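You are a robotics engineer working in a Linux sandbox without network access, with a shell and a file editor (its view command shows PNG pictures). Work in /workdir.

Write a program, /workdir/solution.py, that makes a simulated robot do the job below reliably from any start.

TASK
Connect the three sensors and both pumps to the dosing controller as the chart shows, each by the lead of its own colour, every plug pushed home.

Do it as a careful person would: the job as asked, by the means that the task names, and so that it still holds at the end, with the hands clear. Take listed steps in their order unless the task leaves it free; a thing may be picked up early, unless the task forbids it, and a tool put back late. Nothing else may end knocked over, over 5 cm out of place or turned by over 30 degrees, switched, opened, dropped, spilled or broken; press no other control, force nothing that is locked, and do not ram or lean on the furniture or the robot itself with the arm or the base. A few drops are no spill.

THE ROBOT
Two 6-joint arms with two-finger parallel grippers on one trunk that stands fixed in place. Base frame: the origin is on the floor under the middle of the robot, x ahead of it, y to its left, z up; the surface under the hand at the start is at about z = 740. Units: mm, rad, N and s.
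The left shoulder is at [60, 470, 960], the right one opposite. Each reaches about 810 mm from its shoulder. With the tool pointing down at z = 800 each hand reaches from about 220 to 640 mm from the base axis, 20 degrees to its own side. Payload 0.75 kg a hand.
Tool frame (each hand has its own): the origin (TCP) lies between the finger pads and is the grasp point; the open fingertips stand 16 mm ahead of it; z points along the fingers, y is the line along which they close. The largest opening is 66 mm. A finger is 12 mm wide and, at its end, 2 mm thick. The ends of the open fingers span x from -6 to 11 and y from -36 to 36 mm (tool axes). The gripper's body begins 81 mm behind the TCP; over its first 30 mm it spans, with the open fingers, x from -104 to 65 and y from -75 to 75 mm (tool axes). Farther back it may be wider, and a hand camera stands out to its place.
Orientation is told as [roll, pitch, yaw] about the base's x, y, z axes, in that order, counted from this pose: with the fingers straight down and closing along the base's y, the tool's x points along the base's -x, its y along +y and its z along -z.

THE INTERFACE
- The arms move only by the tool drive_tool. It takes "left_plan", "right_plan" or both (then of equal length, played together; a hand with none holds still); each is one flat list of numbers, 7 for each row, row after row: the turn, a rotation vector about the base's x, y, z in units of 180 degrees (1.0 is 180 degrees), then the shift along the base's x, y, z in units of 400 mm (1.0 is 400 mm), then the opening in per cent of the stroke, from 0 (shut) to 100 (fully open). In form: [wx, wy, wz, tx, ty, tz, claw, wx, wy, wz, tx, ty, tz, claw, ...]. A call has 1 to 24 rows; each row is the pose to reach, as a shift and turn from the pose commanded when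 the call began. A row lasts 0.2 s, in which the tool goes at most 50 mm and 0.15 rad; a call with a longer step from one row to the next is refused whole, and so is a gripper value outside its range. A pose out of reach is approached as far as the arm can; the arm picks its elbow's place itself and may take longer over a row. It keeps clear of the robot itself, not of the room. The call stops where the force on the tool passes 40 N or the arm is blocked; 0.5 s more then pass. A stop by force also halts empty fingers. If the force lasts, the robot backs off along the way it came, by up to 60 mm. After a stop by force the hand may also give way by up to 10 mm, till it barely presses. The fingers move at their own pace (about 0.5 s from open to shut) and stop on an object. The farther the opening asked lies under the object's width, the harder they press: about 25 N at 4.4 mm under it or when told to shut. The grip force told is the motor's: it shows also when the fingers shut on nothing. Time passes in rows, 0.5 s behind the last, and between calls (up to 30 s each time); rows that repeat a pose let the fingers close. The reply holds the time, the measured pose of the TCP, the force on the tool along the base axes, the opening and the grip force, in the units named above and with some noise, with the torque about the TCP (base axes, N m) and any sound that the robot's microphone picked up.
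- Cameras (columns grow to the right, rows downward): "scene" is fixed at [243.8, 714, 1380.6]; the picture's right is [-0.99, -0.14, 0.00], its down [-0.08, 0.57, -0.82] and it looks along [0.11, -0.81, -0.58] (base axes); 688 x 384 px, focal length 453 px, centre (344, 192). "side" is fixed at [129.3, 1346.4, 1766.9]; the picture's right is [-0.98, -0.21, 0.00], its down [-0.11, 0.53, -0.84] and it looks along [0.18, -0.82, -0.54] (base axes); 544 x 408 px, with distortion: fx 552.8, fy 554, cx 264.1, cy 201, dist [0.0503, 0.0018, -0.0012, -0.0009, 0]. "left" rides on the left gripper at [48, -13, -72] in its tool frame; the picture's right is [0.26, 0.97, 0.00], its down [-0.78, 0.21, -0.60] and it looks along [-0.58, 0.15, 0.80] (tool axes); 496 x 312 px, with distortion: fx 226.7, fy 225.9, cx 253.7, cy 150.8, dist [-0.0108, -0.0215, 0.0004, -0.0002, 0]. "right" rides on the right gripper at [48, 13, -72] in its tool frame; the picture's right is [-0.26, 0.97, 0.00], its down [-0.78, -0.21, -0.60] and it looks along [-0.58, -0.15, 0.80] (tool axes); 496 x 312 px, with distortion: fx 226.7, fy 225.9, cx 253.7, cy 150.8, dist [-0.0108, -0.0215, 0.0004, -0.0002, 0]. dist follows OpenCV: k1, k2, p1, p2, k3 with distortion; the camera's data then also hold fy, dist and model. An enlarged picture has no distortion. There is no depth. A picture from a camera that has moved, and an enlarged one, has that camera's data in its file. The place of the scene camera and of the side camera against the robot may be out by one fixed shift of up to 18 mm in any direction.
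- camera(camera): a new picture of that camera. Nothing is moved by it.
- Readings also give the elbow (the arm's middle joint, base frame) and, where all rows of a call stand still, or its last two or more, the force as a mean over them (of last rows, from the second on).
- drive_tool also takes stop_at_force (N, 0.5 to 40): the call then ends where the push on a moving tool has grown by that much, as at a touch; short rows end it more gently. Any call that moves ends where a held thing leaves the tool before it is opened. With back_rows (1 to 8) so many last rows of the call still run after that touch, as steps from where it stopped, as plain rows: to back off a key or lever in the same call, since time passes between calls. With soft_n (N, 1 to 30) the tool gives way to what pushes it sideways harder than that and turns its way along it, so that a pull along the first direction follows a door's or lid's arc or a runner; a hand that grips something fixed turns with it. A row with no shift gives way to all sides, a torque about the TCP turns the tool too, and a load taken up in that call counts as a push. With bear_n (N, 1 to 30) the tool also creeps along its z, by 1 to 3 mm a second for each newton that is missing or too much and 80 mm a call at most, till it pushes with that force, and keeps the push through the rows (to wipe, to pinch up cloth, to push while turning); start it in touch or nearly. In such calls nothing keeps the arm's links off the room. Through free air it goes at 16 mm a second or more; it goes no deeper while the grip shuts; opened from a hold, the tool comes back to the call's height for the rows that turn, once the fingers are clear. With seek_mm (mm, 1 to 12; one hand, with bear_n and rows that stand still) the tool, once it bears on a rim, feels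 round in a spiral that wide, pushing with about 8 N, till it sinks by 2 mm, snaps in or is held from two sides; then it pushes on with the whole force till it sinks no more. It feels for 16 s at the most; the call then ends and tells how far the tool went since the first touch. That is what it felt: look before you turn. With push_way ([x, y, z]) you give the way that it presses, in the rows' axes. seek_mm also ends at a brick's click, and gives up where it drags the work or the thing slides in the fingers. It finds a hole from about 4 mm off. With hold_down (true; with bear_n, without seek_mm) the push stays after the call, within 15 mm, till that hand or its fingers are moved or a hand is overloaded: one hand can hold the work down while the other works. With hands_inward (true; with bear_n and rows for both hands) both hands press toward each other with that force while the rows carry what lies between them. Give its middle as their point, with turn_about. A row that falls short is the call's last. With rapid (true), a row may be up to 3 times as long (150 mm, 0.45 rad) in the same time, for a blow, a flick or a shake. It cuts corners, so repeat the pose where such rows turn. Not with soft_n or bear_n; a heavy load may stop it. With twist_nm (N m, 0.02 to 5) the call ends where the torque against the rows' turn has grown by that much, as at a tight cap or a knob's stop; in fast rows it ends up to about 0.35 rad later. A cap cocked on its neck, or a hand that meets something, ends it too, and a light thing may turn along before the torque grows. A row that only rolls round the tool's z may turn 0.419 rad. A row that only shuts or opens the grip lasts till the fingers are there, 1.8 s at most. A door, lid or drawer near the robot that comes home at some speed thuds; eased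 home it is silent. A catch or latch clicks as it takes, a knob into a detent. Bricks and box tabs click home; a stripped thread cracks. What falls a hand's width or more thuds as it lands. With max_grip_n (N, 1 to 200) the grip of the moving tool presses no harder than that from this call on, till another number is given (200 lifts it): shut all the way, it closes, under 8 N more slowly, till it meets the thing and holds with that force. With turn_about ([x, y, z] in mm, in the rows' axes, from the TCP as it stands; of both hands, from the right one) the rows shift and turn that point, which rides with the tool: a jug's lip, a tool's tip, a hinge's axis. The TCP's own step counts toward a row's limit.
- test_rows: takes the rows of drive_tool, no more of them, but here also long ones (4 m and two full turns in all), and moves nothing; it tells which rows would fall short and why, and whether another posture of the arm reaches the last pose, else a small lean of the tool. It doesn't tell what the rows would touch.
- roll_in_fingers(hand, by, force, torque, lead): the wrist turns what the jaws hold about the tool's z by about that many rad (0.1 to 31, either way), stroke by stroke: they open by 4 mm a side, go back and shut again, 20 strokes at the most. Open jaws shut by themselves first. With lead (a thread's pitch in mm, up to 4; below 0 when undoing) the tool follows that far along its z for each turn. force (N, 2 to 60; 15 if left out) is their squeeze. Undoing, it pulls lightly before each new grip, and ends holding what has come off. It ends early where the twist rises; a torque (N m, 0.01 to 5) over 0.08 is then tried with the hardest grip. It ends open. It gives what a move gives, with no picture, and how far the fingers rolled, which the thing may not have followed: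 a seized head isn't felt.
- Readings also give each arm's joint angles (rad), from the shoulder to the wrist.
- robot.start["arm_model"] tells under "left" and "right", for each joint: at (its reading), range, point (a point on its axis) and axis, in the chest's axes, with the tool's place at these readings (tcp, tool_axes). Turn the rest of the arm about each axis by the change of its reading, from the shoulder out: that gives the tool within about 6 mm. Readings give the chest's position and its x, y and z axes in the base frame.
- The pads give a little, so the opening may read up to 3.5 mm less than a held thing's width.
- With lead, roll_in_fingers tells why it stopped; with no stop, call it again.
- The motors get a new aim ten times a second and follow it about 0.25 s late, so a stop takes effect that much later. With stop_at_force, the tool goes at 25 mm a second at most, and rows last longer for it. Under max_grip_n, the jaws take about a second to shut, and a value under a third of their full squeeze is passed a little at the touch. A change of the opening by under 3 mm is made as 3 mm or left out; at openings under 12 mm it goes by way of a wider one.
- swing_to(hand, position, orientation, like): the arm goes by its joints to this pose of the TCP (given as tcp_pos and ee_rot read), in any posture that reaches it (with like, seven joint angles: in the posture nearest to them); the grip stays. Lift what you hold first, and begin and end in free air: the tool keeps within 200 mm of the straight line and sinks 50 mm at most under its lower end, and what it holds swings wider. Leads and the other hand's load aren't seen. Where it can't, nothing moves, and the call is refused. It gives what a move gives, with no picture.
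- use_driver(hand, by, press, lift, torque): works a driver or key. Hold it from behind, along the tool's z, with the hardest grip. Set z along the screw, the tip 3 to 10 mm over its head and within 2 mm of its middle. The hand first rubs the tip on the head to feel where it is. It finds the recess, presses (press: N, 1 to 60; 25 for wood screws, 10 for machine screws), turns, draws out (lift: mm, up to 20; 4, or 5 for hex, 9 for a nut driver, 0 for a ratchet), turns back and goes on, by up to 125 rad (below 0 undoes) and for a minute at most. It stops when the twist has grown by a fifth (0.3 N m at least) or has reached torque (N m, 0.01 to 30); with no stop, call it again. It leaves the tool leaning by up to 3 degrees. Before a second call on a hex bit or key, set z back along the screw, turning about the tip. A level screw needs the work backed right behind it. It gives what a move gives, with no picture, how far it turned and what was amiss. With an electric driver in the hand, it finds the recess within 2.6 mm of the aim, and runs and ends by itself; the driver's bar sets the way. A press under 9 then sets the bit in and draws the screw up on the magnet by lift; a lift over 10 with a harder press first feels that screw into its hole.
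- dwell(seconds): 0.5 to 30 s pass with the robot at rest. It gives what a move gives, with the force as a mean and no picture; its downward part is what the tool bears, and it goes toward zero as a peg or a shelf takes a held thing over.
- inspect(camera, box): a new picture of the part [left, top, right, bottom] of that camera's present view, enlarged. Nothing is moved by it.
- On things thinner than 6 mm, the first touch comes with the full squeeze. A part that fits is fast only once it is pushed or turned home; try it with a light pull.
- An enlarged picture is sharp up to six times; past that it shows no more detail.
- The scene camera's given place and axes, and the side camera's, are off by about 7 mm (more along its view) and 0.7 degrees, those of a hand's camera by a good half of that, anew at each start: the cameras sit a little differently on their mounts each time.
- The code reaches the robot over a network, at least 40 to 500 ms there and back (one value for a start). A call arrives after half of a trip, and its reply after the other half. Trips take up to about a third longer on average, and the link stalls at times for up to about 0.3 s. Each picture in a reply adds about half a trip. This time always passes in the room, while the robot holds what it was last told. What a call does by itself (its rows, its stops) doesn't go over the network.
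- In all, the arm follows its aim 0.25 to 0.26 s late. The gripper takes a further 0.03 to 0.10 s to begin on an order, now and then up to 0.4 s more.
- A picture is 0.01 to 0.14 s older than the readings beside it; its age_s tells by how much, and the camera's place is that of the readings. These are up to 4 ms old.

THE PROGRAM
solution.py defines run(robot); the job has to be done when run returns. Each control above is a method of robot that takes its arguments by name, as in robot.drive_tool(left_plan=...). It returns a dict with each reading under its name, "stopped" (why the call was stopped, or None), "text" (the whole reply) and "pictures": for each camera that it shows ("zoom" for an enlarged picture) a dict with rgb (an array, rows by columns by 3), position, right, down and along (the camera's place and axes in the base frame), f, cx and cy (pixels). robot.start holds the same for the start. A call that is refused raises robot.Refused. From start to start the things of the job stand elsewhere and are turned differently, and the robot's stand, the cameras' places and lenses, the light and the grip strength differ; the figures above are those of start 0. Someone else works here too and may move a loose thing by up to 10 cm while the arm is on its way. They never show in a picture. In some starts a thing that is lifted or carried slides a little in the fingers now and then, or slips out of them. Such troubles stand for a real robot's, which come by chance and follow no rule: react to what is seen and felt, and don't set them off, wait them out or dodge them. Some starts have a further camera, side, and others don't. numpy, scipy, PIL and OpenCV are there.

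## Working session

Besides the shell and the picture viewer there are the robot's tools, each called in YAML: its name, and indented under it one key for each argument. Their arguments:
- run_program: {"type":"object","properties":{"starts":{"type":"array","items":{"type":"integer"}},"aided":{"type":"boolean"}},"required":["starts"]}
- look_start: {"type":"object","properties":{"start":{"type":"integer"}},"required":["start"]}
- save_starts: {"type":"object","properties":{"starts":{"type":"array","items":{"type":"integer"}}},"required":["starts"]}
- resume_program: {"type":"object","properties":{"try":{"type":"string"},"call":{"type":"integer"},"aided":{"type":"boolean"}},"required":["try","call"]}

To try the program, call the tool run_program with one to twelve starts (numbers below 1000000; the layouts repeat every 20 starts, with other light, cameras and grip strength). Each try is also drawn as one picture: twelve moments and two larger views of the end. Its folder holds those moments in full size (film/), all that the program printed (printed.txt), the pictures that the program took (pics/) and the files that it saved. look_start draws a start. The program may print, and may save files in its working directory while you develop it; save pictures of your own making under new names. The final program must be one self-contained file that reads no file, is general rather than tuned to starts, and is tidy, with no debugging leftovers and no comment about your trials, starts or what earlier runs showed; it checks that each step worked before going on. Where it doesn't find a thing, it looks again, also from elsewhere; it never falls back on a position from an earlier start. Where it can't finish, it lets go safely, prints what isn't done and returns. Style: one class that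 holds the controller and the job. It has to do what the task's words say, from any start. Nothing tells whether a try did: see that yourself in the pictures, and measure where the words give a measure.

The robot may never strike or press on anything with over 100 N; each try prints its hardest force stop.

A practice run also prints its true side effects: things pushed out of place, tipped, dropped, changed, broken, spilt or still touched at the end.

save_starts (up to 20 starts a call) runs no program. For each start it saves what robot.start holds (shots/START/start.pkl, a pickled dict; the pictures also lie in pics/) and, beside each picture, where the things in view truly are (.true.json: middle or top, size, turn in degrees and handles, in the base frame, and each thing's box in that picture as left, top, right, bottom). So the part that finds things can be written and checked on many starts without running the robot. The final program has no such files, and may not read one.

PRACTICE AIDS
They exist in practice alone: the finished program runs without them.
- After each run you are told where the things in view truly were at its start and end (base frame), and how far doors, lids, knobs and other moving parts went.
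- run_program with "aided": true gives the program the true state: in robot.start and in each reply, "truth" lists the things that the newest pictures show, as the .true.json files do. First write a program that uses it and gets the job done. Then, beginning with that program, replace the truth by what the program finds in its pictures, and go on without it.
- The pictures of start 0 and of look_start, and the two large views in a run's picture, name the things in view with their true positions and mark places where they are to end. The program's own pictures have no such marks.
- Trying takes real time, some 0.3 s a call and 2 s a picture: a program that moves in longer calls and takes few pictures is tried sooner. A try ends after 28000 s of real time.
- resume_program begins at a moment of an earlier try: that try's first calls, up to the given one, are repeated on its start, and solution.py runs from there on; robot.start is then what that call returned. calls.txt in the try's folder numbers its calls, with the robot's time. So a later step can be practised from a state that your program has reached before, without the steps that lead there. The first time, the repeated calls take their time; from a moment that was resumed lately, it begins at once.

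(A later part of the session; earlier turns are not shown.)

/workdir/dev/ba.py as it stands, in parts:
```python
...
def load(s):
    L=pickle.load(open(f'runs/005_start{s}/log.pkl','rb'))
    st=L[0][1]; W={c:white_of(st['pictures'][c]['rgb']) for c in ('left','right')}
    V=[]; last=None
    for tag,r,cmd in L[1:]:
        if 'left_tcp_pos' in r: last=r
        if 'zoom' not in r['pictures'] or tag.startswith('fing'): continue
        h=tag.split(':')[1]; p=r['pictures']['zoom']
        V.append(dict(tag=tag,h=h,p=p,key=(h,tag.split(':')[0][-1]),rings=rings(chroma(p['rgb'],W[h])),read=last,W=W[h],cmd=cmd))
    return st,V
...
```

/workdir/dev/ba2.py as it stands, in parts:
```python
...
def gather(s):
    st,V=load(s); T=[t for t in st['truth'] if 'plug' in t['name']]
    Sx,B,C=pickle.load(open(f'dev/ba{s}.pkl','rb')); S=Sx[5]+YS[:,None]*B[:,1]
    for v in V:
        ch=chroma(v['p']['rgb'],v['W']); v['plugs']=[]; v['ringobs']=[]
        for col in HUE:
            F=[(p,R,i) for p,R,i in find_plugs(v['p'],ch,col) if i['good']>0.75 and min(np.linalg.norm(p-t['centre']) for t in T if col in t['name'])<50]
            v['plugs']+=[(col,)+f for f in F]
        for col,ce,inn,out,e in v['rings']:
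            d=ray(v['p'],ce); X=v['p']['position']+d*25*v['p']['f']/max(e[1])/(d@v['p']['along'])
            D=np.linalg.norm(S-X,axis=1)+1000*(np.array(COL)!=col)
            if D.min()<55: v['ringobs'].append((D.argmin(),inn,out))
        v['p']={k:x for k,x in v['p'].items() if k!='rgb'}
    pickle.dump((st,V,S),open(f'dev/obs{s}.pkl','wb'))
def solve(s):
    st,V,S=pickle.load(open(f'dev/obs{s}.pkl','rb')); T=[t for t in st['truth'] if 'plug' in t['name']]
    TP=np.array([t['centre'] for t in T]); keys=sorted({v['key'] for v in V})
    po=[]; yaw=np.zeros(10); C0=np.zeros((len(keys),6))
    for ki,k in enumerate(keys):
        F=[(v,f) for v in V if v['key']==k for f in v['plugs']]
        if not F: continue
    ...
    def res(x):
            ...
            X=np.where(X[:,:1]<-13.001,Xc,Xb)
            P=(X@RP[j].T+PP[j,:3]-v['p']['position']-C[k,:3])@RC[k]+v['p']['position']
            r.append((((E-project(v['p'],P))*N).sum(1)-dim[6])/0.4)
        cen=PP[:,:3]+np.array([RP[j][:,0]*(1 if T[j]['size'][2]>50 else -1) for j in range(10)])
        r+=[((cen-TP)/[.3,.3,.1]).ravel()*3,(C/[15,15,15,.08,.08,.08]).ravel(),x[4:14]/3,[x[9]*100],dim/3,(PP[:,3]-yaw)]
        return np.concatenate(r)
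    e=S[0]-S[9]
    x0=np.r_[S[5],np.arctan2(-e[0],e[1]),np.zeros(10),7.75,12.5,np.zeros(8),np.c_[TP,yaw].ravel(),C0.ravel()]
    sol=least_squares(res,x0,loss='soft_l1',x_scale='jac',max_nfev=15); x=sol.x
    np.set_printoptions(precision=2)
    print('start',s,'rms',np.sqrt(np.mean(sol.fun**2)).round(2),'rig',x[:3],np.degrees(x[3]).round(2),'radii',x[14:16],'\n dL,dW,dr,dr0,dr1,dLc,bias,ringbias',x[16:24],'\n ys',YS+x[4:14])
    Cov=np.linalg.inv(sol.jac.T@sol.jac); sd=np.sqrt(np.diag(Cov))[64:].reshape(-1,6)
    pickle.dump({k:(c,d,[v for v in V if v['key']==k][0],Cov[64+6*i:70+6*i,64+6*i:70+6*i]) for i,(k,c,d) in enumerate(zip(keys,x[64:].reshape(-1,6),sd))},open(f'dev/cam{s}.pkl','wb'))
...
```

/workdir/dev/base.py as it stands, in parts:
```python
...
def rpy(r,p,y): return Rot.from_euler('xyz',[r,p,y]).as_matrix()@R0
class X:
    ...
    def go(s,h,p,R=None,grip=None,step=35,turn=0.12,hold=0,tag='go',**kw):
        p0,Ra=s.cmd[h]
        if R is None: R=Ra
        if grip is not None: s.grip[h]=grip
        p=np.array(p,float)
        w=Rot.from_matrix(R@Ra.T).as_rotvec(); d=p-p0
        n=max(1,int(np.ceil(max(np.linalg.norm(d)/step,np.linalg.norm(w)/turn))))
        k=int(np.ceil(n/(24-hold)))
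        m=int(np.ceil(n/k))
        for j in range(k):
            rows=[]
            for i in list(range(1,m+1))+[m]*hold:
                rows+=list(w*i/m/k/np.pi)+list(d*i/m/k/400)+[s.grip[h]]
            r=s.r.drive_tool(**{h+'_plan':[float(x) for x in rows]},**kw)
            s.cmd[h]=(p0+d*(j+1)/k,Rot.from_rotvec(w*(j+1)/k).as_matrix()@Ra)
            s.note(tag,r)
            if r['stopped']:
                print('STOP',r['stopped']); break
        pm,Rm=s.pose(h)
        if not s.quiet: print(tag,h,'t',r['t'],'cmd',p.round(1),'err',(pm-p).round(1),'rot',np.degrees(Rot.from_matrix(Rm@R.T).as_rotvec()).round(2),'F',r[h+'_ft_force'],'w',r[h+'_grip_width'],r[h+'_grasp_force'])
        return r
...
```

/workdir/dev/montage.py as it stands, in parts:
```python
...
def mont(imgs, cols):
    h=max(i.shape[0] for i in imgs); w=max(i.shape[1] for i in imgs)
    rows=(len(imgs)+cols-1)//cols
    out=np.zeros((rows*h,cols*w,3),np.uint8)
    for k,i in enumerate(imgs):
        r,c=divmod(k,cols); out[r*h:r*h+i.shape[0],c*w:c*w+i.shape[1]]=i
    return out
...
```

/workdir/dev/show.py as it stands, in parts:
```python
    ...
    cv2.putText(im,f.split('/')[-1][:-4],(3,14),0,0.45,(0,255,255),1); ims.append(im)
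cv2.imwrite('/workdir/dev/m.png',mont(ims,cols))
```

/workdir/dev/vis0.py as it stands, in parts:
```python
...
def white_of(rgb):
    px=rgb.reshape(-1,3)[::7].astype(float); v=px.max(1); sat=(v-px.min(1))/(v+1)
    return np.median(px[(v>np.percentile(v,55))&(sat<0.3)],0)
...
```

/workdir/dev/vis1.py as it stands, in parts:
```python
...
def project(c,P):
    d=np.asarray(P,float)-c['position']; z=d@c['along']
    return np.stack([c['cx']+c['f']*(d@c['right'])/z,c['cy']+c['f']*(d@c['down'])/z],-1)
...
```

```bash
cd /workdir; python3 - <<'EOF'
s=open('dev/ba2.py').read()
s=s.replace("    sol=least_squares(res,x0,loss='soft_l1',x_scale='jac',max_nfev=15); x=sol.x\n","""    own=[]
    for v in V:
        own+=[keys.index(v['key'])]*26*len(v['ringobs'])
    for v,k,j,i in po: own+=[k]*len(i['X'][i['ok']][::2])
    nd=len(own); own+=[-1]*30+list(np.repeat(np.arange(len(keys)),6))+[-1]*29; own=np.array(own)
    x=x0.copy()
    for it in range(12):
        r=res(x); Jm=np.zeros((len(r),len(x)))
        free=list(range(4))+list(range(24,64)) if it<4 else range(64)
        for i in free:
            y=x.copy(); y[i]+=1e-4; Jm[:,i]=(res(y)-r)/1e-4
        for i in range(6):
            y=x.copy(); y[64+i::6]+=1e-5; d=(res(y)-r)/1e-5; m=own>=0; Jm[np.nonzero(m)[0],64+6*own[m]+i]=d[m]
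        w=np.ones(len(r)); w[:nd]=1/(1+(r[:nd]/[100,30,10,5,5,3,2,2,2,2,2,2][it])**2)
        A=Jm.T@(Jm*w[:,None])+1e-6*np.eye(len(x)); x=x-np.linalg.solve(A,Jm.T@(w*r))
    class sol: fun=np.array([np.median(np.abs(r))]); jac=Jm*np.sqrt(w)[:,None]
""")
open('dev/ba2.py','w').write(s)
EOF
export OMP_NUM_THREADS=1 OPENBLAS_NUM_THREADS=1; time (python3 dev/ba2.py 0 1 13 > dev/o1 2>&1 & python3 dev/ba2.py 6 11 > dev/o2 2>&1; wait); cat dev/o1 dev/o2; python3 - <<'EOF'
import sys; sys.path.insert(0,'dev')
from ba import *
for s in (0,6):
    C=pickle.load(open(f'dev/cam{s}.pkl','rb'))
    for k,(c,sd,v,_) in C.items():
        h=k[0]; tcp=np.array(v['read'][h+'_tcp_pos']); o=v['p']['position']; R=rpy(*v['read'][h+'_ee_rot'])
        e=o+c[:3]+Rot.from_rotvec(c[3:]).apply(tcp-o)-tcp
        print(s,k,'cam',c[:3],'tcp',e,'rot',np.degrees(c[3:]),' tool frame',e@R,np.degrees(c[3:])@R,'sd',sd[:3].max().round(1),np.degrees(sd[3:]).max().round(1))
EOF
```

```text
start 0 rms 0.46 rig [530.03   9.26 785.04] -0.05 radii [ 8.62 11.75] 
 dL,dW,dr,dr0,dr1,dLc,bias,ringbias [-0.14 -0.56 -0.33  0.07  0.24 -4.5  -0.06  0.88] 
 ys [ 313.82  251.25  188.62   89.84   44.99   -0.    -59.77 -109.85 -219.7  -314.73]
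start 1 rms 0.57 rig [580.75 109.89 784.16] 0.42 radii [ 8.79 11.49] 
 dL,dW,dr,dr0,dr1,dLc,bias,ringbias [  0.59  -0.21   0.32  -0.     2.7  -23.2    0.     1.03] 
 ys [ 312.    250.    187.82   89.71   44.96    0.    -59.96 -110.24 -220.56 -316.61]
start 13 rms 0.49 rig [480.28 -90.14 785.03] 0.01 radii [ 8.47 11.87] 
 dL,dW,dr,dr0,dr1,dLc,bias,ringbias [ 0.08 -0.32  0.1   0.12 -0.14 -1.31 -0.08  0.82] 
 ys [ 315.19  252.31  189.17   90.07   45.05   -0.    -59.98 -110.16 -220.42 -315.77]
start 6 rms 0.46 rig [529.93  59.95 784.92] 0.11 radii [ 8.63 11.74] 
 dL,dW,dr,dr0,dr1,dLc,bias,ringbias [ 0.32 -0.46 -0.16 -0.01  0.04 -3.14 -0.06  0.91] 
 ys [ 313.83  251.37  188.5    89.8    44.84   -0.    -59.77 -109.75 -219.19 -313.49]
start 11 rms 0.57 rig [479.97 -90.4  785.3 ] 0.07 radii [ 8.5  12.02] 
 dL,dW,dr,dr0,dr1,dLc,bias,ringbias [-0.14 -0.71 -0.26 -0.06  0.28 -5.31  0.1   0.69] 
 ys [ 314.75  251.86  188.89   89.95   45.03   -0.    -60.04 -110.27 -220.56 -317.06]
0 ('left', '0') cam [-7.4  1.4  0. ] tcp [-6.3  3.3  1.2] rot [ 0.8 -1.2  1.1]  tool frame [ 6.3  3.3 -1.1] [-0.8 -1.2 -1.1] sd 1.8 0.3
0 ('left', '1') cam [-11.9  -2.3  -1.9] tcp [-10.1  -0.2  -0.3] rot [ 0.6 -1.8  1.7]  tool frame [10.1 -0.1  0.2] [-0.6 -1.8 -1.7] sd 0.5 0.1
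0 ('left', '2') cam [-8.2 -2.4 -2.7] tcp [-7.5 -2.8 -1.6] rot [-0.6 -1.   0. ]  tool frame [ 7.4 -2.8 -2.1] [ 0.5 -1.  -0.3] sd 0.7 0.2
0 ('left', '3') cam [-10.8  -2.9  -3.5] tcp [-10.   -2.6  -1.7] rot [-0.8 -1.5  0.6]  tool frame [ 9.5 -2.6 -3.4] [ 0.4 -1.5 -0.9] sd 0.5 0.1
0 ('left', '4') cam [-9.6  1.1 -1.4] tcp [-8.2  2.5 -0.5] rot [ 0.4 -1.   1. ]  tool frame [ 8.  -2.6 -1.7] [-1.1 -0.6 -0.7] sd 0.4 0.1
0 ('left', '5') cam [-8.9 -7.7 -4. ] tcp [-8.1 -7.8 -2.4] rot [-0.9 -1.9  0.3]  tool frame [10.  -4.1 -3.9] [ 1.1 -1.4 -1.1] sd 0.7 0.2
0 ('left', '6') cam [-10.2  -4.1  -2.8] tcp [-9.5 -3.8 -0.2] rot [-0.7 -2.6  0.5]  tool frame [ 8.3 -1.2 -5.7] [ 0.3 -1.9 -1.9] sd 0.6 0.1
0 ('left', '7') cam [-12.1  -2.6  -2.8] tcp [-12.3  -2.9  -2.9] rot [-0.4  0.2 -0. ]  tool frame [12.2 -4.1 -1.3] [ 0.4  0.1 -0.2] sd 0.2 0.1
0 ('left', '8') cam [-8.5 -4.3  8.8] tcp [-6.6 -0.3  4.8] rot [3.6 0.  1.7]  tool frame [-0.4 -6.6 -4.9] [-1.6  3.4 -1.3] sd 0.9 0.2
0 ('left', '9') cam [-8.1  3.6 -2.2] tcp [-6.7  4.8 -2. ] rot [ 0.4 -0.6  0.9]  tool frame [ 7.8 -3.1 -1. ] [-1.   0.  -0.5] sd 0.2 0.1
0 ('right', '0') cam [ 3.1  0.4 -1.7] tcp [-0.1  0.  -3.7] rot [ 1.4  2.1 -2.6]  tool frame [ 0.1 -0.   3.7] [-1.4  2.   2.7] sd 0.9 0.2
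0 ('right', '1') cam [ 6.6 -3.1  0.1] tcp [ 2.9 -4.2 -2. ] rot [ 0.4  2.6 -2.1]  tool frame [-2.9 -4.3  2. ] [-0.4  2.5  2.1] sd 0.5 0.1
0 ('right', '2') cam [ 9.7 -1.7 -0.5] tcp [ 7.4 -7.1 -2.7] rot [ 0.9  1.5 -4.6]  tool frame [-5.2 -7.2  5.8] [1.4 1.5 4.4] sd 0.8 0.2
0 ('right', '3') cam [11.5 -4.1  1.6] tcp [ 8.8 -8.4 -1.9] rot [ 0.8  2.4 -3.7]  tool frame [-6.8 -8.4  5.8] [1.  2.4 3.7] sd 0.5 0.1
0 ('right', '4') cam [6.6 0.3 1.3] tcp [ 5.1 -2.3 -1.4] rot [ 0.9  3.  -3.4]  tool frame [-2.4 -4.8  2.1] [-1.5  1.9  3.9] sd 0.3 0.1
0 ('right', '5') cam [12.  -6.4 -0.4] tcp [  8.  -11.3  -2. ] rot [ 0.5  1.  -4.4]  tool frame [-8.5 -7.5  8.2] [2.4 1.1 3.6] sd 0.6 0.1
0 ('right', '6') cam [ 9.9 -5.3  0.3] tcp [ 6.2 -9.2 -2.3] rot [ 0.7  1.7 -3.5]  tool frame [-4.2 -5.8  8.7] [1.  3.1 2.3] sd 0.4 0.1
0 ('right', '7') cam [13.4 -0.7  1.3] tcp [13.7 -6.7 -1.1] rot [ 0.3  1.9 -4.7]  tool frame [-11.5  -9.5   3.3] [ 1.9 -0.3  4.7] sd 1.0 0.2
0 ('right', '8') cam [1.6 3.5 1.6] tcp [2.4 3.  1.4] rot [ 1.2  3.2 -3.1]  tool frame [-3.8 -1.5 -0. ] [-2.  -0.4  4.1] sd 0.2 0.1
0 ('right', '9') cam [4.1 1.3 1.2] tcp [ 4.4 -0.7 -0.6] rot [ 0.8  3.1 -3.1]  tool frame [-1.4 -4.1  1.2] [-1.6  0.9  4.1] sd 0.3 0.1
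6 ('left', '0') cam [ 6.  -2.1 -0.2] tcp [ 7.1 -3.9  0.2] rot [-0.4 -0.6 -1.4]  tool frame [-7.1 -3.9 -0.3] [ 0.4 -0.6  1.4] sd 0.5 0.1
6 ('left', '1') cam [ 5.5  0.1 -0.9] tcp [ 6.6 -2.3 -0.5] rot [-0.8 -0.6 -1.6]  tool frame [-6.6 -2.3  0.6] [ 0.8 -0.6  1.6] sd 0.4 0.1
6 ('left', '2') cam [ 4.3 -1.8  4.9] tcp [ 4.8 -4.3  5.1] rot [ 0.1 -0.2 -1.9]  tool frame [-6.7 -4.2 -2.2] [ 0.8 -0.2  1.7] sd 0.5 0.1
6 ('left', '3') cam [ 4.9 -0.7  5.6] tcp [ 5.4 -3.4  5.8] rot [ 0.  -0.1 -1.9]  tool frame [-7.5 -3.3 -2.4] [ 0.9 -0.1  1.7] sd 0.4 0.1
6 ('left', '4') cam [ 4.2 -5.4  3.3] tcp [ 4.  -7.3  4. ] rot [-0.1 -0.6 -1.7]  tool frame [-8.2 -3.8 -1.7] [ 0.2 -0.5  1.7] sd 0.3 0.1
6 ('left', '5') cam [3.9 0.7 6. ] tcp [ 5.2 -1.6  5.8] rot [ 0.   0.2 -1.8]  tool frame [-6.8 -3.4 -2.3] [1.  0.2 1.6] sd 0.3 0.1
6 ('left', '6') cam [ 5.2 -1.9  4.5] tcp [ 6.3 -4.   3.7] rot [-0.   0.5 -1.6]  tool frame [-7.3 -3.3 -2.1] [ 0.8 -0.2  1.5] sd 0.3 0.1
6 ('left', '7') cam [ 4.2 -0.3  6. ] tcp [ 4.  -2.8  6.9] rot [-0.  -0.7 -1.9]  tool frame [-6.8 -4.4 -2.5] [0.9 0.1 1.8] sd 0.3 0.1
6 ('left', '8') cam [-0.5 -7.6  4.5] tcp [-1.2 -8.1  4.7] rot [ 0.3 -1.1 -1.3]  tool frame [-8.7 -3.4 -1.4] [-0.6  0.   1.6] sd 0.2 0.1
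6 ('left', '9') cam [ 2.  -6.2  4.5] tcp [ 1.1 -7.7  5.2] rot [ 0.  -0.9 -1.7]  tool frame [-8.5 -3.2 -2. ] [-0.  -0.5  1.8] sd 0.4 0.1
6 ('right', '0') cam [-5.4 -0.1  5.1] tcp [-7.4  5.1  3.1] rot [ 4.4  1.5 -0.5]  tool frame [ 7.4  5.1 -3.1] [-4.4  1.5  0.5] sd 0.9 0.2
6 ('right', '1') cam [-2.8 -1.5  8. ] tcp [-6.4  2.8  5.2] rot [3.3 2.8 0.1]  tool frame [ 6.4  2.9 -5.2] [-3.3  2.8 -0.1] sd 0.9 0.1
6 ('right', '2') cam [-21.8  -7.5  -3.8] tcp [-20.3  -3.3  -2.2] rot [-1.4 -1.   3.8]  tool frame [19.  -3.2 -7.5] [-0.6 -1.  -4. ] sd 12.6 4.2
6 ('right', '3') cam [-3.4 -5.3  3.8] tcp [-6.  -5.  -0.9] rot [ 2.4  3.1 -1.2]  tool frame [ 5.7 -5.  -2.1] [-1.5  3.1  2.2] sd 0.4 0.1
6 ('right', '4') cam [-2.6 -4.5  5.9] tcp [-3.5 -3.3  5.5] rot [ 3.2  1.9 -1.9]  tool frame [ 3.1 -0.7 -6.6] [-3.  -0.3  2.8] sd 0.3 0.1
6 ('right', '5') cam [-43.   10.8  -1.2] tcp [-42.6  12.5  -2.6] rot [ 6.9 -2.9 -1.9]  tool frame [ 37.9  -4.5 -23. ] [-5.1 -0.1  5.8] sd 11.2 2.2
6 ('right', '6') cam [-4.7 -3.3  2.8] tcp [-7.6 -2.8 -4.4] rot [ 2.5  4.3 -0.8]  tool frame [ 8.8 -2.3  1.4] [-1.8  4.6 -0.4] sd 0.7 0.2
6 ('right', '7') cam [ 1.6 -7.8  6.6] tcp [ 1.8 -9.8  5.9] rot [ 2.5  1.3 -2.9]  tool frame [-4.2 -6.7 -8.5] [-0.9 -0.6  3.9] sd 0.2 0.1
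6 ('right', '8') cam [ 0.6 -7.4  4.8] tcp [ 3.4 -6.4  7.9] rot [ 3.1  0.8 -3. ]  tool frame [ 1.9 -4.7 -9.5] [-0.4 -2.9  3.3] sd 1.0 0.2
6 ('right', '9') cam [ 0.3 -7.2  5.4] tcp [ 0.8 -6.3  6.9] rot [ 3.1  1.8 -2.1]  tool frame [ 1.9 -4.  -8.4] [-2.1 -1.7  3.2] sd 0.4 0.1
real	0m27.800s
user	0m46.237s
sys	0m0.176s
```

```bash
cd /workdir; cat > dev/fitarm.py <<'EOF'
import sys; sys.path.insert(0,'dev')
from ba import *; from kin import *
def feats(A,v,h):
    q=np.array(v['read'][h+'_joint angles'])[J]
    q=A.ik(np.array(v['read'][h+'_tcp_pos']),rpy(*v['read'][h+'_ee_rot']),q)
    p,R,Jm=A.fk(q,True); o=v['p']['position']
    Jc=Jm.copy(); Jc[:3]+=np.cross(Jm[3:].T,o-p).T
    # gravity torque of a point mass near the wrist
    m=p-R[:,2]*130; Jg=(Jm[:3]+np.cross(Jm[3:].T,m-p).T); tau=-Jg[2]/500
    lag=A.ik(*v['cmd'][h],q)-q
    return Jc,R,tau,lag,q
for name in ['mount','mount+off','mount+off+sag','mount+off+sag+back','mount+off+sag+lag','mount+off+sag+gsign','mount+off+sag+gsign+lag','mount+off+sag+gsign+back','mount+off+sag+gain','mount+off+sag+base']:
  tot=[]
  for s in (0,1,6,11,13):
    C=pickle.load(open(f'dev/cam{s}.pkl','rb')); st=pickle.load(open(f'dev/obs{s}.pkl','rb'))[0]
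    for h in ('left','right'):
        A=Arm(st['arm_model'][h],np.array(st['chest position'])); rows=[];rhs=[];raw=[]
        for k,(c,sd,v,Cov) in C.items():
            if k[0]!=h or sd[:3].max()>1.2: continue
            Jc,R,tau,lag,q=feats(A,v,h)
            F=[np.kron(np.eye(2),R)*[5,5,5,.01,.01,.01]]
            if 'off' in name: F.append(Jc*0.03)
            if 'sag' in name: F.append(Jc*tau*0.03)
            if 'back' in name: F.append(Jc*np.tanh(lag/0.004)*0.01)
            if 'gsign' in name: F.append(Jc*np.tanh(tau/0.02)*0.01)
            if 'lag' in name: F.append(Jc*lag*0.3)
            if 'gain' in name: F.append(Jc*(q-A.at)*0.01)
            if 'base' in name: F.append(np.block([[np.eye(3)*3,np.cross(np.eye(3),v['p']['position']-A.pt[0]).T*0.005],[np.zeros((3,3)),np.eye(3)*0.005]]))
            F=np.hstack(F); Wt=np.linalg.cholesky(np.linalg.inv(Cov+np.diag([.3,.3,.3,.002,.002,.002])**2)).T
            rows.append(Wt@F); rhs.append(Wt@c); raw.append((F,c,k,tau))
        M=np.vstack(rows); b=np.concatenate(rhs)
        x=np.linalg.solve(M.T@M+np.eye(M.shape[1]),M.T@b)
        loo=[]
        for i,(F,c,k,tau) in enumerate(raw):
            Mi=np.vstack(rows[:i]+rows[i+1:]); bi=np.concatenate(rhs[:i]+rhs[i+1:])
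            xi=np.linalg.solve(Mi.T@Mi+np.eye(M.shape[1]),Mi.T@bi); loo.append(c-F@xi)
        loo=np.array(loo); tot.append(loo)
        if name==sys.argv[1]:
            print(s,h,len(raw),'mount',x[:3]*5,np.degrees(x[3:6]*.01),'off',np.degrees(x[6:12]*.03),'sag',np.degrees(x[12:18]*.03),'more',np.degrees(x[18:]*.01))
            if s==0: 
                for l,rw in zip(loo,raw): print('    ',rw[2],l[:3],np.degrees(l[3:]),(rw[3]*10))
  t=np.vstack(tot); print(name,'LOO median pos',np.median(np.linalg.norm(t[:,:3],axis=1)).round(2),'rot',np.degrees(np.median(np.linalg.norm(t[:,3:],axis=1))).round(2),'rms',np.sqrt((t[:,:3]**2).mean(0)),np.degrees(np.sqrt((t[:,3:]**2).mean(0))))
EOF
python3 dev/fitarm.py mount+off+sag+gsign
```

```text
mount LOO median pos 3.37 rot 1.57 rms [10.7  9.1 13.1] [1.8 3.9 2.9]
mount+off LOO median pos 1.97 rot 0.36 rms [12.1  9.6 13.2] [1.4 3.7 2.8]
mount+off+sag LOO median pos 2.1 rot 0.38 rms [12.5  9.6 13.1] [1.4 3.6 2.8]
mount+off+sag+back LOO median pos 2.14 rot 0.44 rms [14.5 10.1 14. ] [1.6 4.  3.2]
mount+off+sag+lag LOO median pos 2.45 rot 0.38 rms [13.4 10.2 13.6] [1.6 3.7 3. ]
0 left 9 mount [ 6.8  2.2 -1.5] [-0.1  0.2 -0.4] off [ 1.  -0.5 -0.3 -1.7 -0.1  2.4] sag [ 0.   0.7  0.3 -0.1  0.4 -0. ] more [ 0.  -0.1 -0.   0.   0.1 -0. ]
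     ('left', '1') [-2.1 -0.3 -0.9] [-0.4 -0.5 -0.1] [-0.   9.6  6.   0.   0.   0. ]
     ('left', '2') [-0.3  0.8 -3.5] [ 0.1  0.1 -0.2] [-0.   6.8  4.7  0.4  0.1  0. ]
     ('left', '3') [ 0.3  0.1 -1.2] [-0.2 -0.3 -0.1] [-0.  10.   5.7  0.5  0.1  0. ]
     ('left', '4') [-1.7 -0.2 -0.7] [-0.1 -0.4  0.2] [-0.   8.9  5.5  0.1  0.4  0. ]
     ('left', '5') [ 0.8 -0.7 -2.6] [ 0.4 -0.2  0.3] [-0.   8.8  4.7  0.6 -0.3  0. ]
     ('left', '6') [-0.   0.4 -0.7] [-0.1  0.   0. ] [-0.  10.7  5.2  0.8 -0.5  0. ]
     ('left', '7') [ 0.5  0.2 -0.4] [-0.  -0.5  0.3] [-0.   8.7  4.8  0.   0.6  0. ]
     ('left', '8') [-3.9 -9.5 11.2] [3.  0.2 1.2] [-0.   7.6  4.8 -0.2  0.3  0. ]
     ('left', '9') [-1.3  1.9 -0.2] [-0.3 -0.6  0.3] [-0.   9.6  5.6 -0.   0.5  0. ]
0 right 10 mount [-4.9  0.7  3.2] [-0.4 -0.   0.1] off [-1.2  0.1 -0.5  2.5  1.5  0.9] sag [ 0.  -0.2  0.7 -0.1  1.2  0. ] more [ 0.   0.  -0.1  0.1 -0.   0. ]
     ('right', '0') [-1.3  0.2 -2.4] [ 0.1 -0.6  0.1] [-0.   6.4  5.9 -0.   0.  -0. ]
     ('right', '1') [-1.9 -0.9 -0.8] [-0.1 -0.2  0.2] [-0.   9.6  6.  -0.   0.  -0. ]
     ('right', '2') [ 1.1  1.5 -0.9] [-0.1 -0.1 -0.3] [-0.   6.8  4.9  0.4  0.1  0. ]
     ('right', '3') [ 0.5 -0.2  1.1] [0.1 0.3 0. ] [-0.  10.   5.7  0.5  0.1  0. ]
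     ('right', '4') [ 0.8 -0.6  0.9] [0.1 0.2 0.1] [-0.   8.9  5.5  0.1  0.4  0. ]
     ('right', '5') [ 0.7  0.5 -1.4] [-0.3 -0.1 -0.2] [-0.   8.8  4.7  0.6 -0.3  0. ]
     ('right', '6') [ 0.4  0.  -0.9] [-0.1 -0.1 -0. ] [-0.  10.7  5.2  0.8 -0.5  0. ]
     ('right', '7') [-2.1  1.2 -0.2] [-0.2  0.4 -0.2] [-0.   8.7  4.9  0.   0.6 -0. ]
     ('right', '8') [ 1.7 -0.5  1. ] [0.2 0.3 0.1] [-0.   7.6  4.8 -0.2  0.3  0. ]
     ('right', '9') [-0.8 -0.3  0.1] [ 0.2 -0.  -0. ] [-0.   9.6  5.7 -0.1  0.5  0. ]
1 left 10 mount [-1.1 -8.4 -1.4] [-0.7  0.3  0.3] off [-0.1 -1.4  1.7 -0.3 -0.6 -2. ] sag [ 0.   0.9 -1.5  1.7 -0.6 -0. ] more [ 0.  -0.2  0.2 -0.2  0.2 -0. ]
1 right 5 mount [ 7.9  4.3 -3.8] [-0.  -0.2 -0.2] off [ 0.  -0.9  0.8  1.4 -2.2 -1.5] sag [ 0.   0.5  0.1  0.4 -0.2 -0. ] more [ 0.  -0.1  0.1  0.1 -0.3 -0. ]
6 left 10 mount [-8.5 -1.9 -0.2] [0.1 0.1 0.1] off [ 0.2 -0.6  0.3 -0.2 -0.7 -1.2] sag [ 0.   0.3  0.5  1.   0.5 -0. ] more [ 0.  -0.1  0.   0.   0.1 -0. ]
6 right 8 mount [ 2.6 -0.3 -3.5] [-0.3 -0.4 -0.2] off [-1.4 -1.   1.   4.4 -1.4 -1.5] sag [ 0.   0.2  0.3  1.2  0.7 -0. ] more [ 0.  -0.1  0.1  0.2  0.  -0. ]
11 left 6 mount [ 1.3  3.3 -2.2] [-0.3 -0.   0.1] off [ 0.   0.4 -0.3 -0.7  2.  -1.3] sag [ 0.   0.1 -1.4 -0.3  0.1  0. ] more [ 0.   0.  -0.  -0.2 -0.2  0. ]
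11 right 10 mount [ 1.3 -4.5 12.7] [ 0.2 -1.1 -0.1] off [ 1.  -0.3  7.  -0.9 -0.4 -1.2] sag [  0.   -1.1 -12.7  18.4  -9.6   0. ] more [ 0.  -0.   0.8 -2.4  1.4  0. ]
13 left 7 mount [  4.1 -20.6  27.5] [-1.3  3.4  0.4] off [ -2.5 -21.8  23.   -1.3   1.7  -3.5] sag [  0.   21.7 -40.5 -29.6   8.6   0. ] more [ 0.  -2.4  2.6 -1.4 -2.9  0.2]
13 right 10 mount [ 1.3  1.4 -1.4] [0.  0.2 0.1] off [-0.2  0.6 -0.3 -0.7  0.9  1.2] sag [ 0.  -0.4  0.2 -1.4  0.5  0. ] more [ 0.   0.1 -0.  -0.1 -0.   0. ]
mount+off+sag+gsign LOO median pos 2.12 rot 0.42 rms [12.8  9.6 13.1] [1.4 3.6 2.8]
mount+off+sag+gsign+lag LOO median pos 2.46 rot 0.42 rms [13.8  9.9 13.6] [1.6 3.8 3. ]
mount+off+sag+gsign+back LOO median pos 2.15 rot 0.44 rms [14.3 10.  13.9] [1.6 4.  3.3]
mount+off+sag+gain LOO median pos 2.36 rot 0.42 rms [13.4 10.2 13.5] [1.6 3.7 3. ]
mount+off+sag+base LOO median pos 2.28 rot 0.37 rms [13.6  9.7 13.6] [1.5 3.6 2.8]
```

```bash
cd /workdir; python3 - <<'EOF'
s=open('dev/fitarm.py').read()
s=s.replace("        M=np.vstack(rows); b=np.concatenate(rhs)\n","""        if (s,h) not in BAD:
            BAD[s,h]=[]
            F0=[np.hstack([np.kron(np.eye(2),feats(A,C[r[2]][2],h)[1])*[5,5,5,.01,.01,.01],feats(A,C[r[2]][2],h)[0]*.03]) for r in raw]; sc=np.array([1,1,1,300,300,300.])
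            w=np.ones(len(raw))
            for it in range(30):
                Mm=np.vstack([f*sc[:,None]*ww for f,ww in zip(F0,w)]); bb=np.concatenate([r[1]*sc*ww for r,ww in zip(raw,w)])
                xx=np.linalg.solve(Mm.T@Mm+np.eye(12),Mm.T@bb); e=np.array([np.linalg.norm((r[1]-f@xx)*sc) for r,f in zip(raw,F0)]); w=1/np.sqrt(1+(e/3)**2)
            BAD[s,h]=[r[2] for r,ee in zip(raw,e) if ee>7]; print('bad',BAD[s,h],end=' ')
        keep=[i for i,r in enumerate(raw) if r[2] not in BAD[s,h]]; rows=[rows[i] for i in keep]; rhs=[rhs[i] for i in keep]; raw=[raw[i] for i in keep]
        M=np.vstack(rows); b=np.concatenate(rhs)
""").replace("for name in ['mount',","BAD={}\nfor name in ['mount',").replace("if s==0:","if 0:")
open('dev/fitarm.py','w').write(s)
EOF
python3 dev/fitarm.py mount+off+sag+gsign
```

```text
bad [('left', '8')] bad [] bad [('left', '8')] bad [('right', '1')] bad [] bad [] bad [] bad [('right', '2')] bad [('left', '6')] bad [] mount LOO median pos 2.59 rot 1.16 rms [2.2 1.9 1.7] [1.  1.2 0.9]
mount+off LOO median pos 1.37 rot 0.28 rms [1.2 1.  1. ] [0.2 0.3 0.2]
mount+off+sag LOO median pos 1.3 rot 0.27 rms [1.1 1.  1. ] [0.2 0.3 0.1]
mount+off+sag+back LOO median pos 1.38 rot 0.3 rms [1.2 1.3 1.2] [0.2 0.3 0.2]
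mount+off+sag+lag LOO median pos 1.49 rot 0.29 rms [1.1 1.1 1.1] [0.2 0.3 0.2]
0 left 8 mount [ 8.   1.1 -0.4] [-0.2 -0.1 -0.3] off [ 0.9 -0.2 -0.1 -1.6 -0.2  2.3] sag [ 0.   0.2  0.3  0.8  0.9 -0. ] more [ 0.  -0.  -0.   0.   0.1 -0. ]
0 right 10 mount [-4.9  0.7  3.2] [-0.4 -0.   0.1] off [-1.2  0.1 -0.5  2.5  1.5  0.9] sag [ 0.  -0.2  0.7 -0.1  1.2  0. ] more [ 0.   0.  -0.1  0.1 -0.   0. ]
1 left 9 mount [ 0.3 -5.2 -3.6] [-0.   0.   0.3] off [-0.1  0.4 -0.3 -0.1  0.1 -2.3] sag [ 0.  -0.4  0.6 -1.   0.9 -0. ] more [ 0.  0. -0. -0.  0. -0.]
1 right 4 mount [ 9.3  3.4 -2.7] [ 0.  -0.1 -0.2] off [ 0.  -1.5  1.1  1.5 -1.9 -1.6] sag [ 0.   1.  -0.9  0.2 -0.3  0. ] more [ 0.  -0.2  0.1 -0.1 -0.2  0. ]
6 left 10 mount [-8.5 -1.9 -0.2] [0.1 0.1 0.1] off [ 0.2 -0.6  0.3 -0.2 -0.7 -1.2] sag [ 0.   0.3  0.5  1.   0.5 -0. ] more [ 0.  -0.1  0.   0.   0.1 -0. ]
6 right 8 mount [ 2.6 -0.3 -3.5] [-0.3 -0.4 -0.2] off [-1.4 -1.   1.   4.4 -1.4 -1.5] sag [ 0.   0.2  0.3  1.2  0.7 -0. ] more [ 0.  -0.1  0.1  0.2  0.  -0. ]
11 left 6 mount [ 1.3  3.3 -2.2] [-0.3 -0.   0.1] off [ 0.   0.4 -0.3 -0.7  2.  -1.3] sag [ 0.   0.1 -1.4 -0.3  0.1  0. ] more [ 0.   0.  -0.  -0.2 -0.2  0. ]
11 right 9 mount [-1.8  2.   2.8] [-0.5  0.1 -0.1] off [ 0.3  0.5 -0.7 -1.2  1.  -0.8] sag [ 0.  -0.1  0.  -0.   0.9  0. ] more [ 0.   0.1 -0.1 -0.  -0.   0. ]
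13 left 6 mount [3.3 0.6 1.7] [-0.2  0.1  0.1] off [ 0.   0.6 -0.1 -1.9  1.8 -1.6] sag [ 0.   0.2 -1.  -0.8 -0.4 -0. ] more [ 0.   0.1 -0.  -0.3 -0.2 -0. ]
13 right 10 mount [ 1.3  1.4 -1.4] [0.  0.2 0.1] off [-0.2  0.6 -0.3 -0.7  0.9  1.2] sag [ 0.  -0.4  0.2 -1.4  0.5  0. ] more [ 0.   0.1 -0.  -0.1 -0.   0. ]
mount+off+sag+gsign LOO median pos 1.31 rot 0.26 rms [1.  1.  1.1] [0.2 0.3 0.2]
mount+off+sag+gsign+lag LOO median pos 1.5 rot 0.28 rms [1.1 1.1 1.1] [0.2 0.3 0.2]
mount+off+sag+gsign+back LOO median pos 1.45 rot 0.31 rms [1.2 1.3 1.2] [0.2 0.3 0.2]
mount+off+sag+gain LOO median pos 1.4 rot 0.3 rms [1.2 1.1 1.1] [0.2 0.3 0.1]
mount+off+sag+base LOO median pos 1.36 rot 0.26 rms [1.1 1.  1.1] [0.1 0.3 0.1]
```

```bash
cd /workdir; cat > dev/tips.py <<'EOF'
import sys; sys.path.insert(0,'dev')
from ba import *; from kin import *; from vis1 import *; from montage import mont
np.set_printoptions(precision=1)
M={(0,'left'):[8,1.1,-.4],(0,'right'):[-4.9,.7,3.2],(1,'left'):[.3,-5.2,-3.6],(1,'right'):[9.3,3.4,-2.7],(6,'left'):[-8.5,-1.9,-.2],(6,'right'):[2.6,-.3,-3.5],(11,'left'):[1.3,3.3,-2.2],(11,'right'):[-1.8,2,2.8],(13,'left'):[3.3,.6,1.7],(13,'right'):[1.3,1.4,-1.4]}
def tips(p,W,R):
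    n=p['rgb']/W; dark=((n.max(2)<0.55)&(n.max(2)-n.min(2)<0.13)).astype(np.uint8)
    dark=cv2.morphologyEx(dark,cv2.MORPH_OPEN,cv2.getStructuringElement(cv2.MORPH_ELLIPSE,(5,5)))
    k,lab,stt,_=cv2.connectedComponentsWithStats(dark); out=[]
    for side,colm in ((-1,0),(1,-1)):
        ls=np.bincount(lab[-60:,:30].ravel() if side<0 else lab[-60:,-30:].ravel(),minlength=2); ls[0]=0
        v,u=np.nonzero(lab==ls.argmax()); d=ray(p,np.c_[u,v])@R
        a=np.arctan2(d[:,0],d[:,2]); b=d[:,1]/np.hypot(d[:,0],d[:,2])
        i=np.argmax(a-0.5*side*b); out.append((side,d[i],(u[i],v[i])))
    return out
obs=[]; ims=[]
for s in (0,1,6,11,13):
    L=pickle.load(open(f'runs/005_start{s}/log.pkl','rb')); st=L[0][1]
    for tag,r,cmd in L[1:]:
        if 'left_tcp_pos' in r: last=r
        if tag.split(':')[0] in('fing100','fing60'):
            h=tag.split(':')[1]; p=r['pictures']['zoom']; R=rpy(*last[h+'_ee_rot']); o=(p['position']-last[h+'_tcp_pos'])@R
            im=p['rgb'][:,:,::-1].copy()
            for side,d,uv in tips(p,white_of(st['pictures'][h]['rgb']),R):
                obs.append((s,h,side,last[h+'_grip_width'],d,o)); cv2.circle(im,tuple(map(int,uv)),4,(0,0,255),1)
            if '100' in tag: ims.append(cv2.resize(im,None,fx=.6,fy=.6,interpolation=cv2.INTER_AREA))
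cv2.imwrite('dev/m.png',mont(ims,5))
K=list(M)
def res(x):
    r=[]
    for s,h,side,w,d,o in obs:
        P=np.array([x[0],side*(w/2+x[1]),x[2]]); c=o+x[3:].reshape(-1,3)[K.index((s,h))]
        r.append(np.cross(P-c,d)/0.3)
    r.append((x[3:]-np.ravel(list(M.values())))/1.5)
    return np.concatenate(r)
sol=least_squares(res,np.r_[6,0,16,np.ravel(list(M.values()))],loss='soft_l1')
print(obs[0][-1],sol.x[:3],np.abs(sol.fun[:-30]).reshape(-1,12).max(1)*.3)
for k,m in zip(K,sol.x[3:].reshape(-1,3)): print(k,m,m-M[k])
# stiffness
L=pickle.load(open('runs/003_start0/log.pkl','rb')); st=L[0][1]; A=Arm(st['arm_model']['left'],np.array(st['chest position']))
T=[];D=[]
for tag,r,cmd in L:
    if tag.startswith('step'):
        q=A.ik(np.array(r['left_tcp_pos']),rpy(*r['left_ee_rot']),np.array(r['left_joint angles'])[J]); p,R,Jm=A.fk(q,True)
        T.append(Jm[:3].T@r['left_ft_force']/1000+Jm[3:].T@r['left_torque']); D.append(A.ik(*cmd['left'],q)-q)
T=np.array(T);D=np.array(D)
for i in range(6):
    k=np.polyfit(D[:,i],T[:,i],1); print(i,'Nm/rad',k[0].round(1),'zero at',(-k[1]/k[0]*1000).round(1),'corr',np.corrcoef(D[:,i],T[:,i])[0,1].round(2),'tau range',T[:,i].min().round(2),T[:,i].max().round(2))
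EOF
python3 dev/tips.py
```

```text
[ 47.7 -13.7 -72.3] [ 36.8 -20.  -45.5] [ 6.7  9.9  7.4  7.2  7.1 11.3  6.6  9.8 10.1 10.8]
(0, 'left') [ 7.2  9.1 -7.3] [-0.8  8.  -6.9]
(0, 'right') [-3.3 -6.7  7.5] [ 1.6 -7.4  4.3]
(1, 'left') [ 2.5  4.2 -6.4] [ 2.2  9.4 -2.8]
(1, 'right') [ 6.3 -6.2 -7.1] [-3.  -9.6 -4.4]
(6, 'left') [-1.9  8.3 -4.7] [ 6.6 10.2 -4.5]
(6, 'right') [-11.5 -12.7  27.1] [-14.1 -12.4  30.6]
(11, 'left') [ 3.3  7.7 -5.5] [ 2.   4.4 -3.3]
(11, 'right') [-1.8 -4.8  5.7] [ 0.  -6.8  2.9]
(13, 'left') [-9.9 11.1 25.2] [-13.2  10.5  23.5]
(13, 'right') [ 1.3 -7.7  0.9] [-0.  -9.1  2.3]
0 Nm/rad -64.8 zero at 5.5 corr -0.43 tau range -1.14 1.14
1 Nm/rad -74.9 zero at 12.4 corr -0.64 tau range -1.92 2.55
2 Nm/rad -328.1 zero at -19.1 corr -0.95 tau range -3.32 3.64
3 Nm/rad 30.4 zero at 8.2 corr 0.55 tau range -0.43 0.47
4 Nm/rad 21.8 zero at 21.8 corr 0.11 tau range -1.61 1.22
5 Nm/rad 1.9 zero at -8.9 corr 0.28 tau range -0.09 0.09
```

View /workdir/dev/m.png

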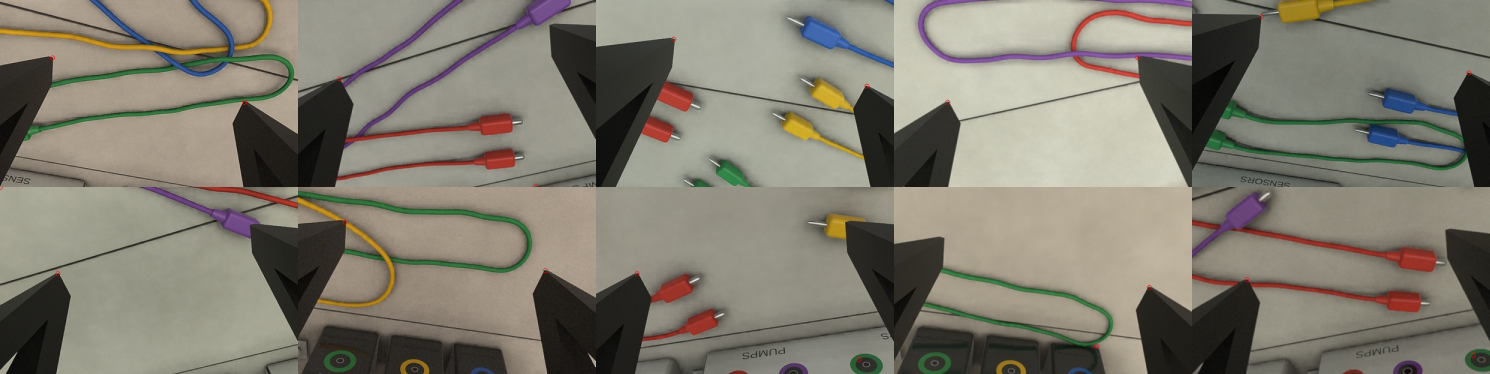

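```bash
cd /workdir; python3 - <<'EOF'
s=open('dev/tips.py').read()
s=s.replace("lab[-60:,:30].ravel() if side<0 else lab[-60:,-30:].ravel()","lab[:,:5].ravel() if side<0 else lab[:,-5:].ravel()")
s=s.replace("        if tag.split(':')[0] in('fing100','fing60'):","        if tag.split(':')[0] in('fing100','fing60') and not (s==13 and 'left' in tag):")
s=s[:s.index('# stiffness')]
s=s.replace("loss='soft_l1'","loss='cauchy'").replace("np.abs(sol.fun[:-30]).reshape(-1,12).max(1)*.3","np.abs(sol.fun[:-30]).reshape(-1,3).max(1)*.3")
open('dev/tips.py','w').write(s)
EOF
python3 dev/tips.py
python3 - <<'EOF'
import sys; sys.path.insert(0,'dev')
from ba import *; from vis1 import *; from montage import mont
import itertools
L=pickle.load(open('runs/004_start0/log.pkl','rb'))
ims=[]
def box(xs,ys,zs):
    C=np.array(list(itertools.product(xs,ys,zs)),float)
    return [(a,b) for a,b in itertools.combinations(C,2) if (a!=b).sum()==1]
E=box((-35,35),(-75,75),(-81,-105))+box((-104,-35),(-25,25),(-81,-130))+box((40,65),(-27,1),(-62,-90))+box((-35,35),(-35,35),(-105,-200))
k=0
for tag,r,cmd in L[1:]:
    if 'left_tcp_pos' in r: last=r
    for c,p in r['pictures'].items():
        k+=1
        if k in (4,8,13):
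            im=cv2.resize(p['rgb'][:,:,::-1],None,fx=2,fy=2); im=np.clip(im.astype(float)**0.7*5.5,0,255).astype(np.uint8); R=rpy(*last['left_ee_rot']); t=np.array(last['left_tcp_pos'])
            for a,b in E: cv2.line(im,*[tuple(map(int,project(p,R@v+t)*2)) for v in (a,b)],(0,255,255),1)
            if k!=8: im=im[0:500,300:800]
            else: im=im[:500,:1000]
            ims.append(im)
cv2.imwrite('dev/m.png',np.hstack(ims))
L=pickle.load(open('runs/005_start0/log.pkl','rb')); C=pickle.load(open('dev/cam0.pkl','rb'))
p=[r['pictures']['zoom'] for t,r,c in L if t=='full3:left'][0]; c=C['left','3'][0]; Rm=Rot.from_rotvec(c[3:]).as_matrix()
p=dict(p,position=p['position']+c[:3],**{k:Rm@p[k] for k in('right','down','along')})
im=cv2.resize(p['rgb'][:,:,::-1],None,fx=2,fy=2)
for z in (740,820,840,860,880):
    cv2.line(im,*[tuple(map(int,project(p,[530,y,z])*2)) for y in (-150,330)],(0,255,255),1)
cv2.imwrite('dev/m2.png',im)
EOF
```

```text
[ 47.7 -13.7 -72.3] [ 8.6 -0.1 15.5] [0.2 0.1 0.  0.2 0.2 0.1 6.9 0.4 0.1 0.2 0.1 0.2 0.1 0.1 0.1 0.4 0.8 0.2 0.7 0.1 0.1 0.2 0.3 0.1 0.2 0.1 0.2 0.1 0.1 0.4 0.2 0.1 0.1 0.2 0.3 0.1]
(0, 'left') [ 8.6  2.1 -1.7] [ 0.6  1.  -1.3]
(0, 'right') [-4.4  1.3  2.5] [ 0.5  0.6 -0.7]
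(1, 'left') [-0.  -6.7 -3.6] [-0.3 -1.5 -0. ]
(1, 'right') [ 6.7  3.9 -1.5] [-2.6  0.5  1.2]
(6, 'left') [-8.  -1.  -1.1] [ 0.5  0.9 -0.9]
(6, 'right') [ 2.   0.7 -3.6] [-0.6  1.  -0.1]
(11, 'left') [ 1.2  2.  -2.2] [-0.1 -1.3  0. ]
(11, 'right') [-2.3  2.2  3.5] [-0.5  0.2  0.7]
(13, 'left') [3.3 0.6 1.7] [0. 0. 0.]
(13, 'right') [2.3 1.  0.1] [ 1.  -0.4  1.5]
```

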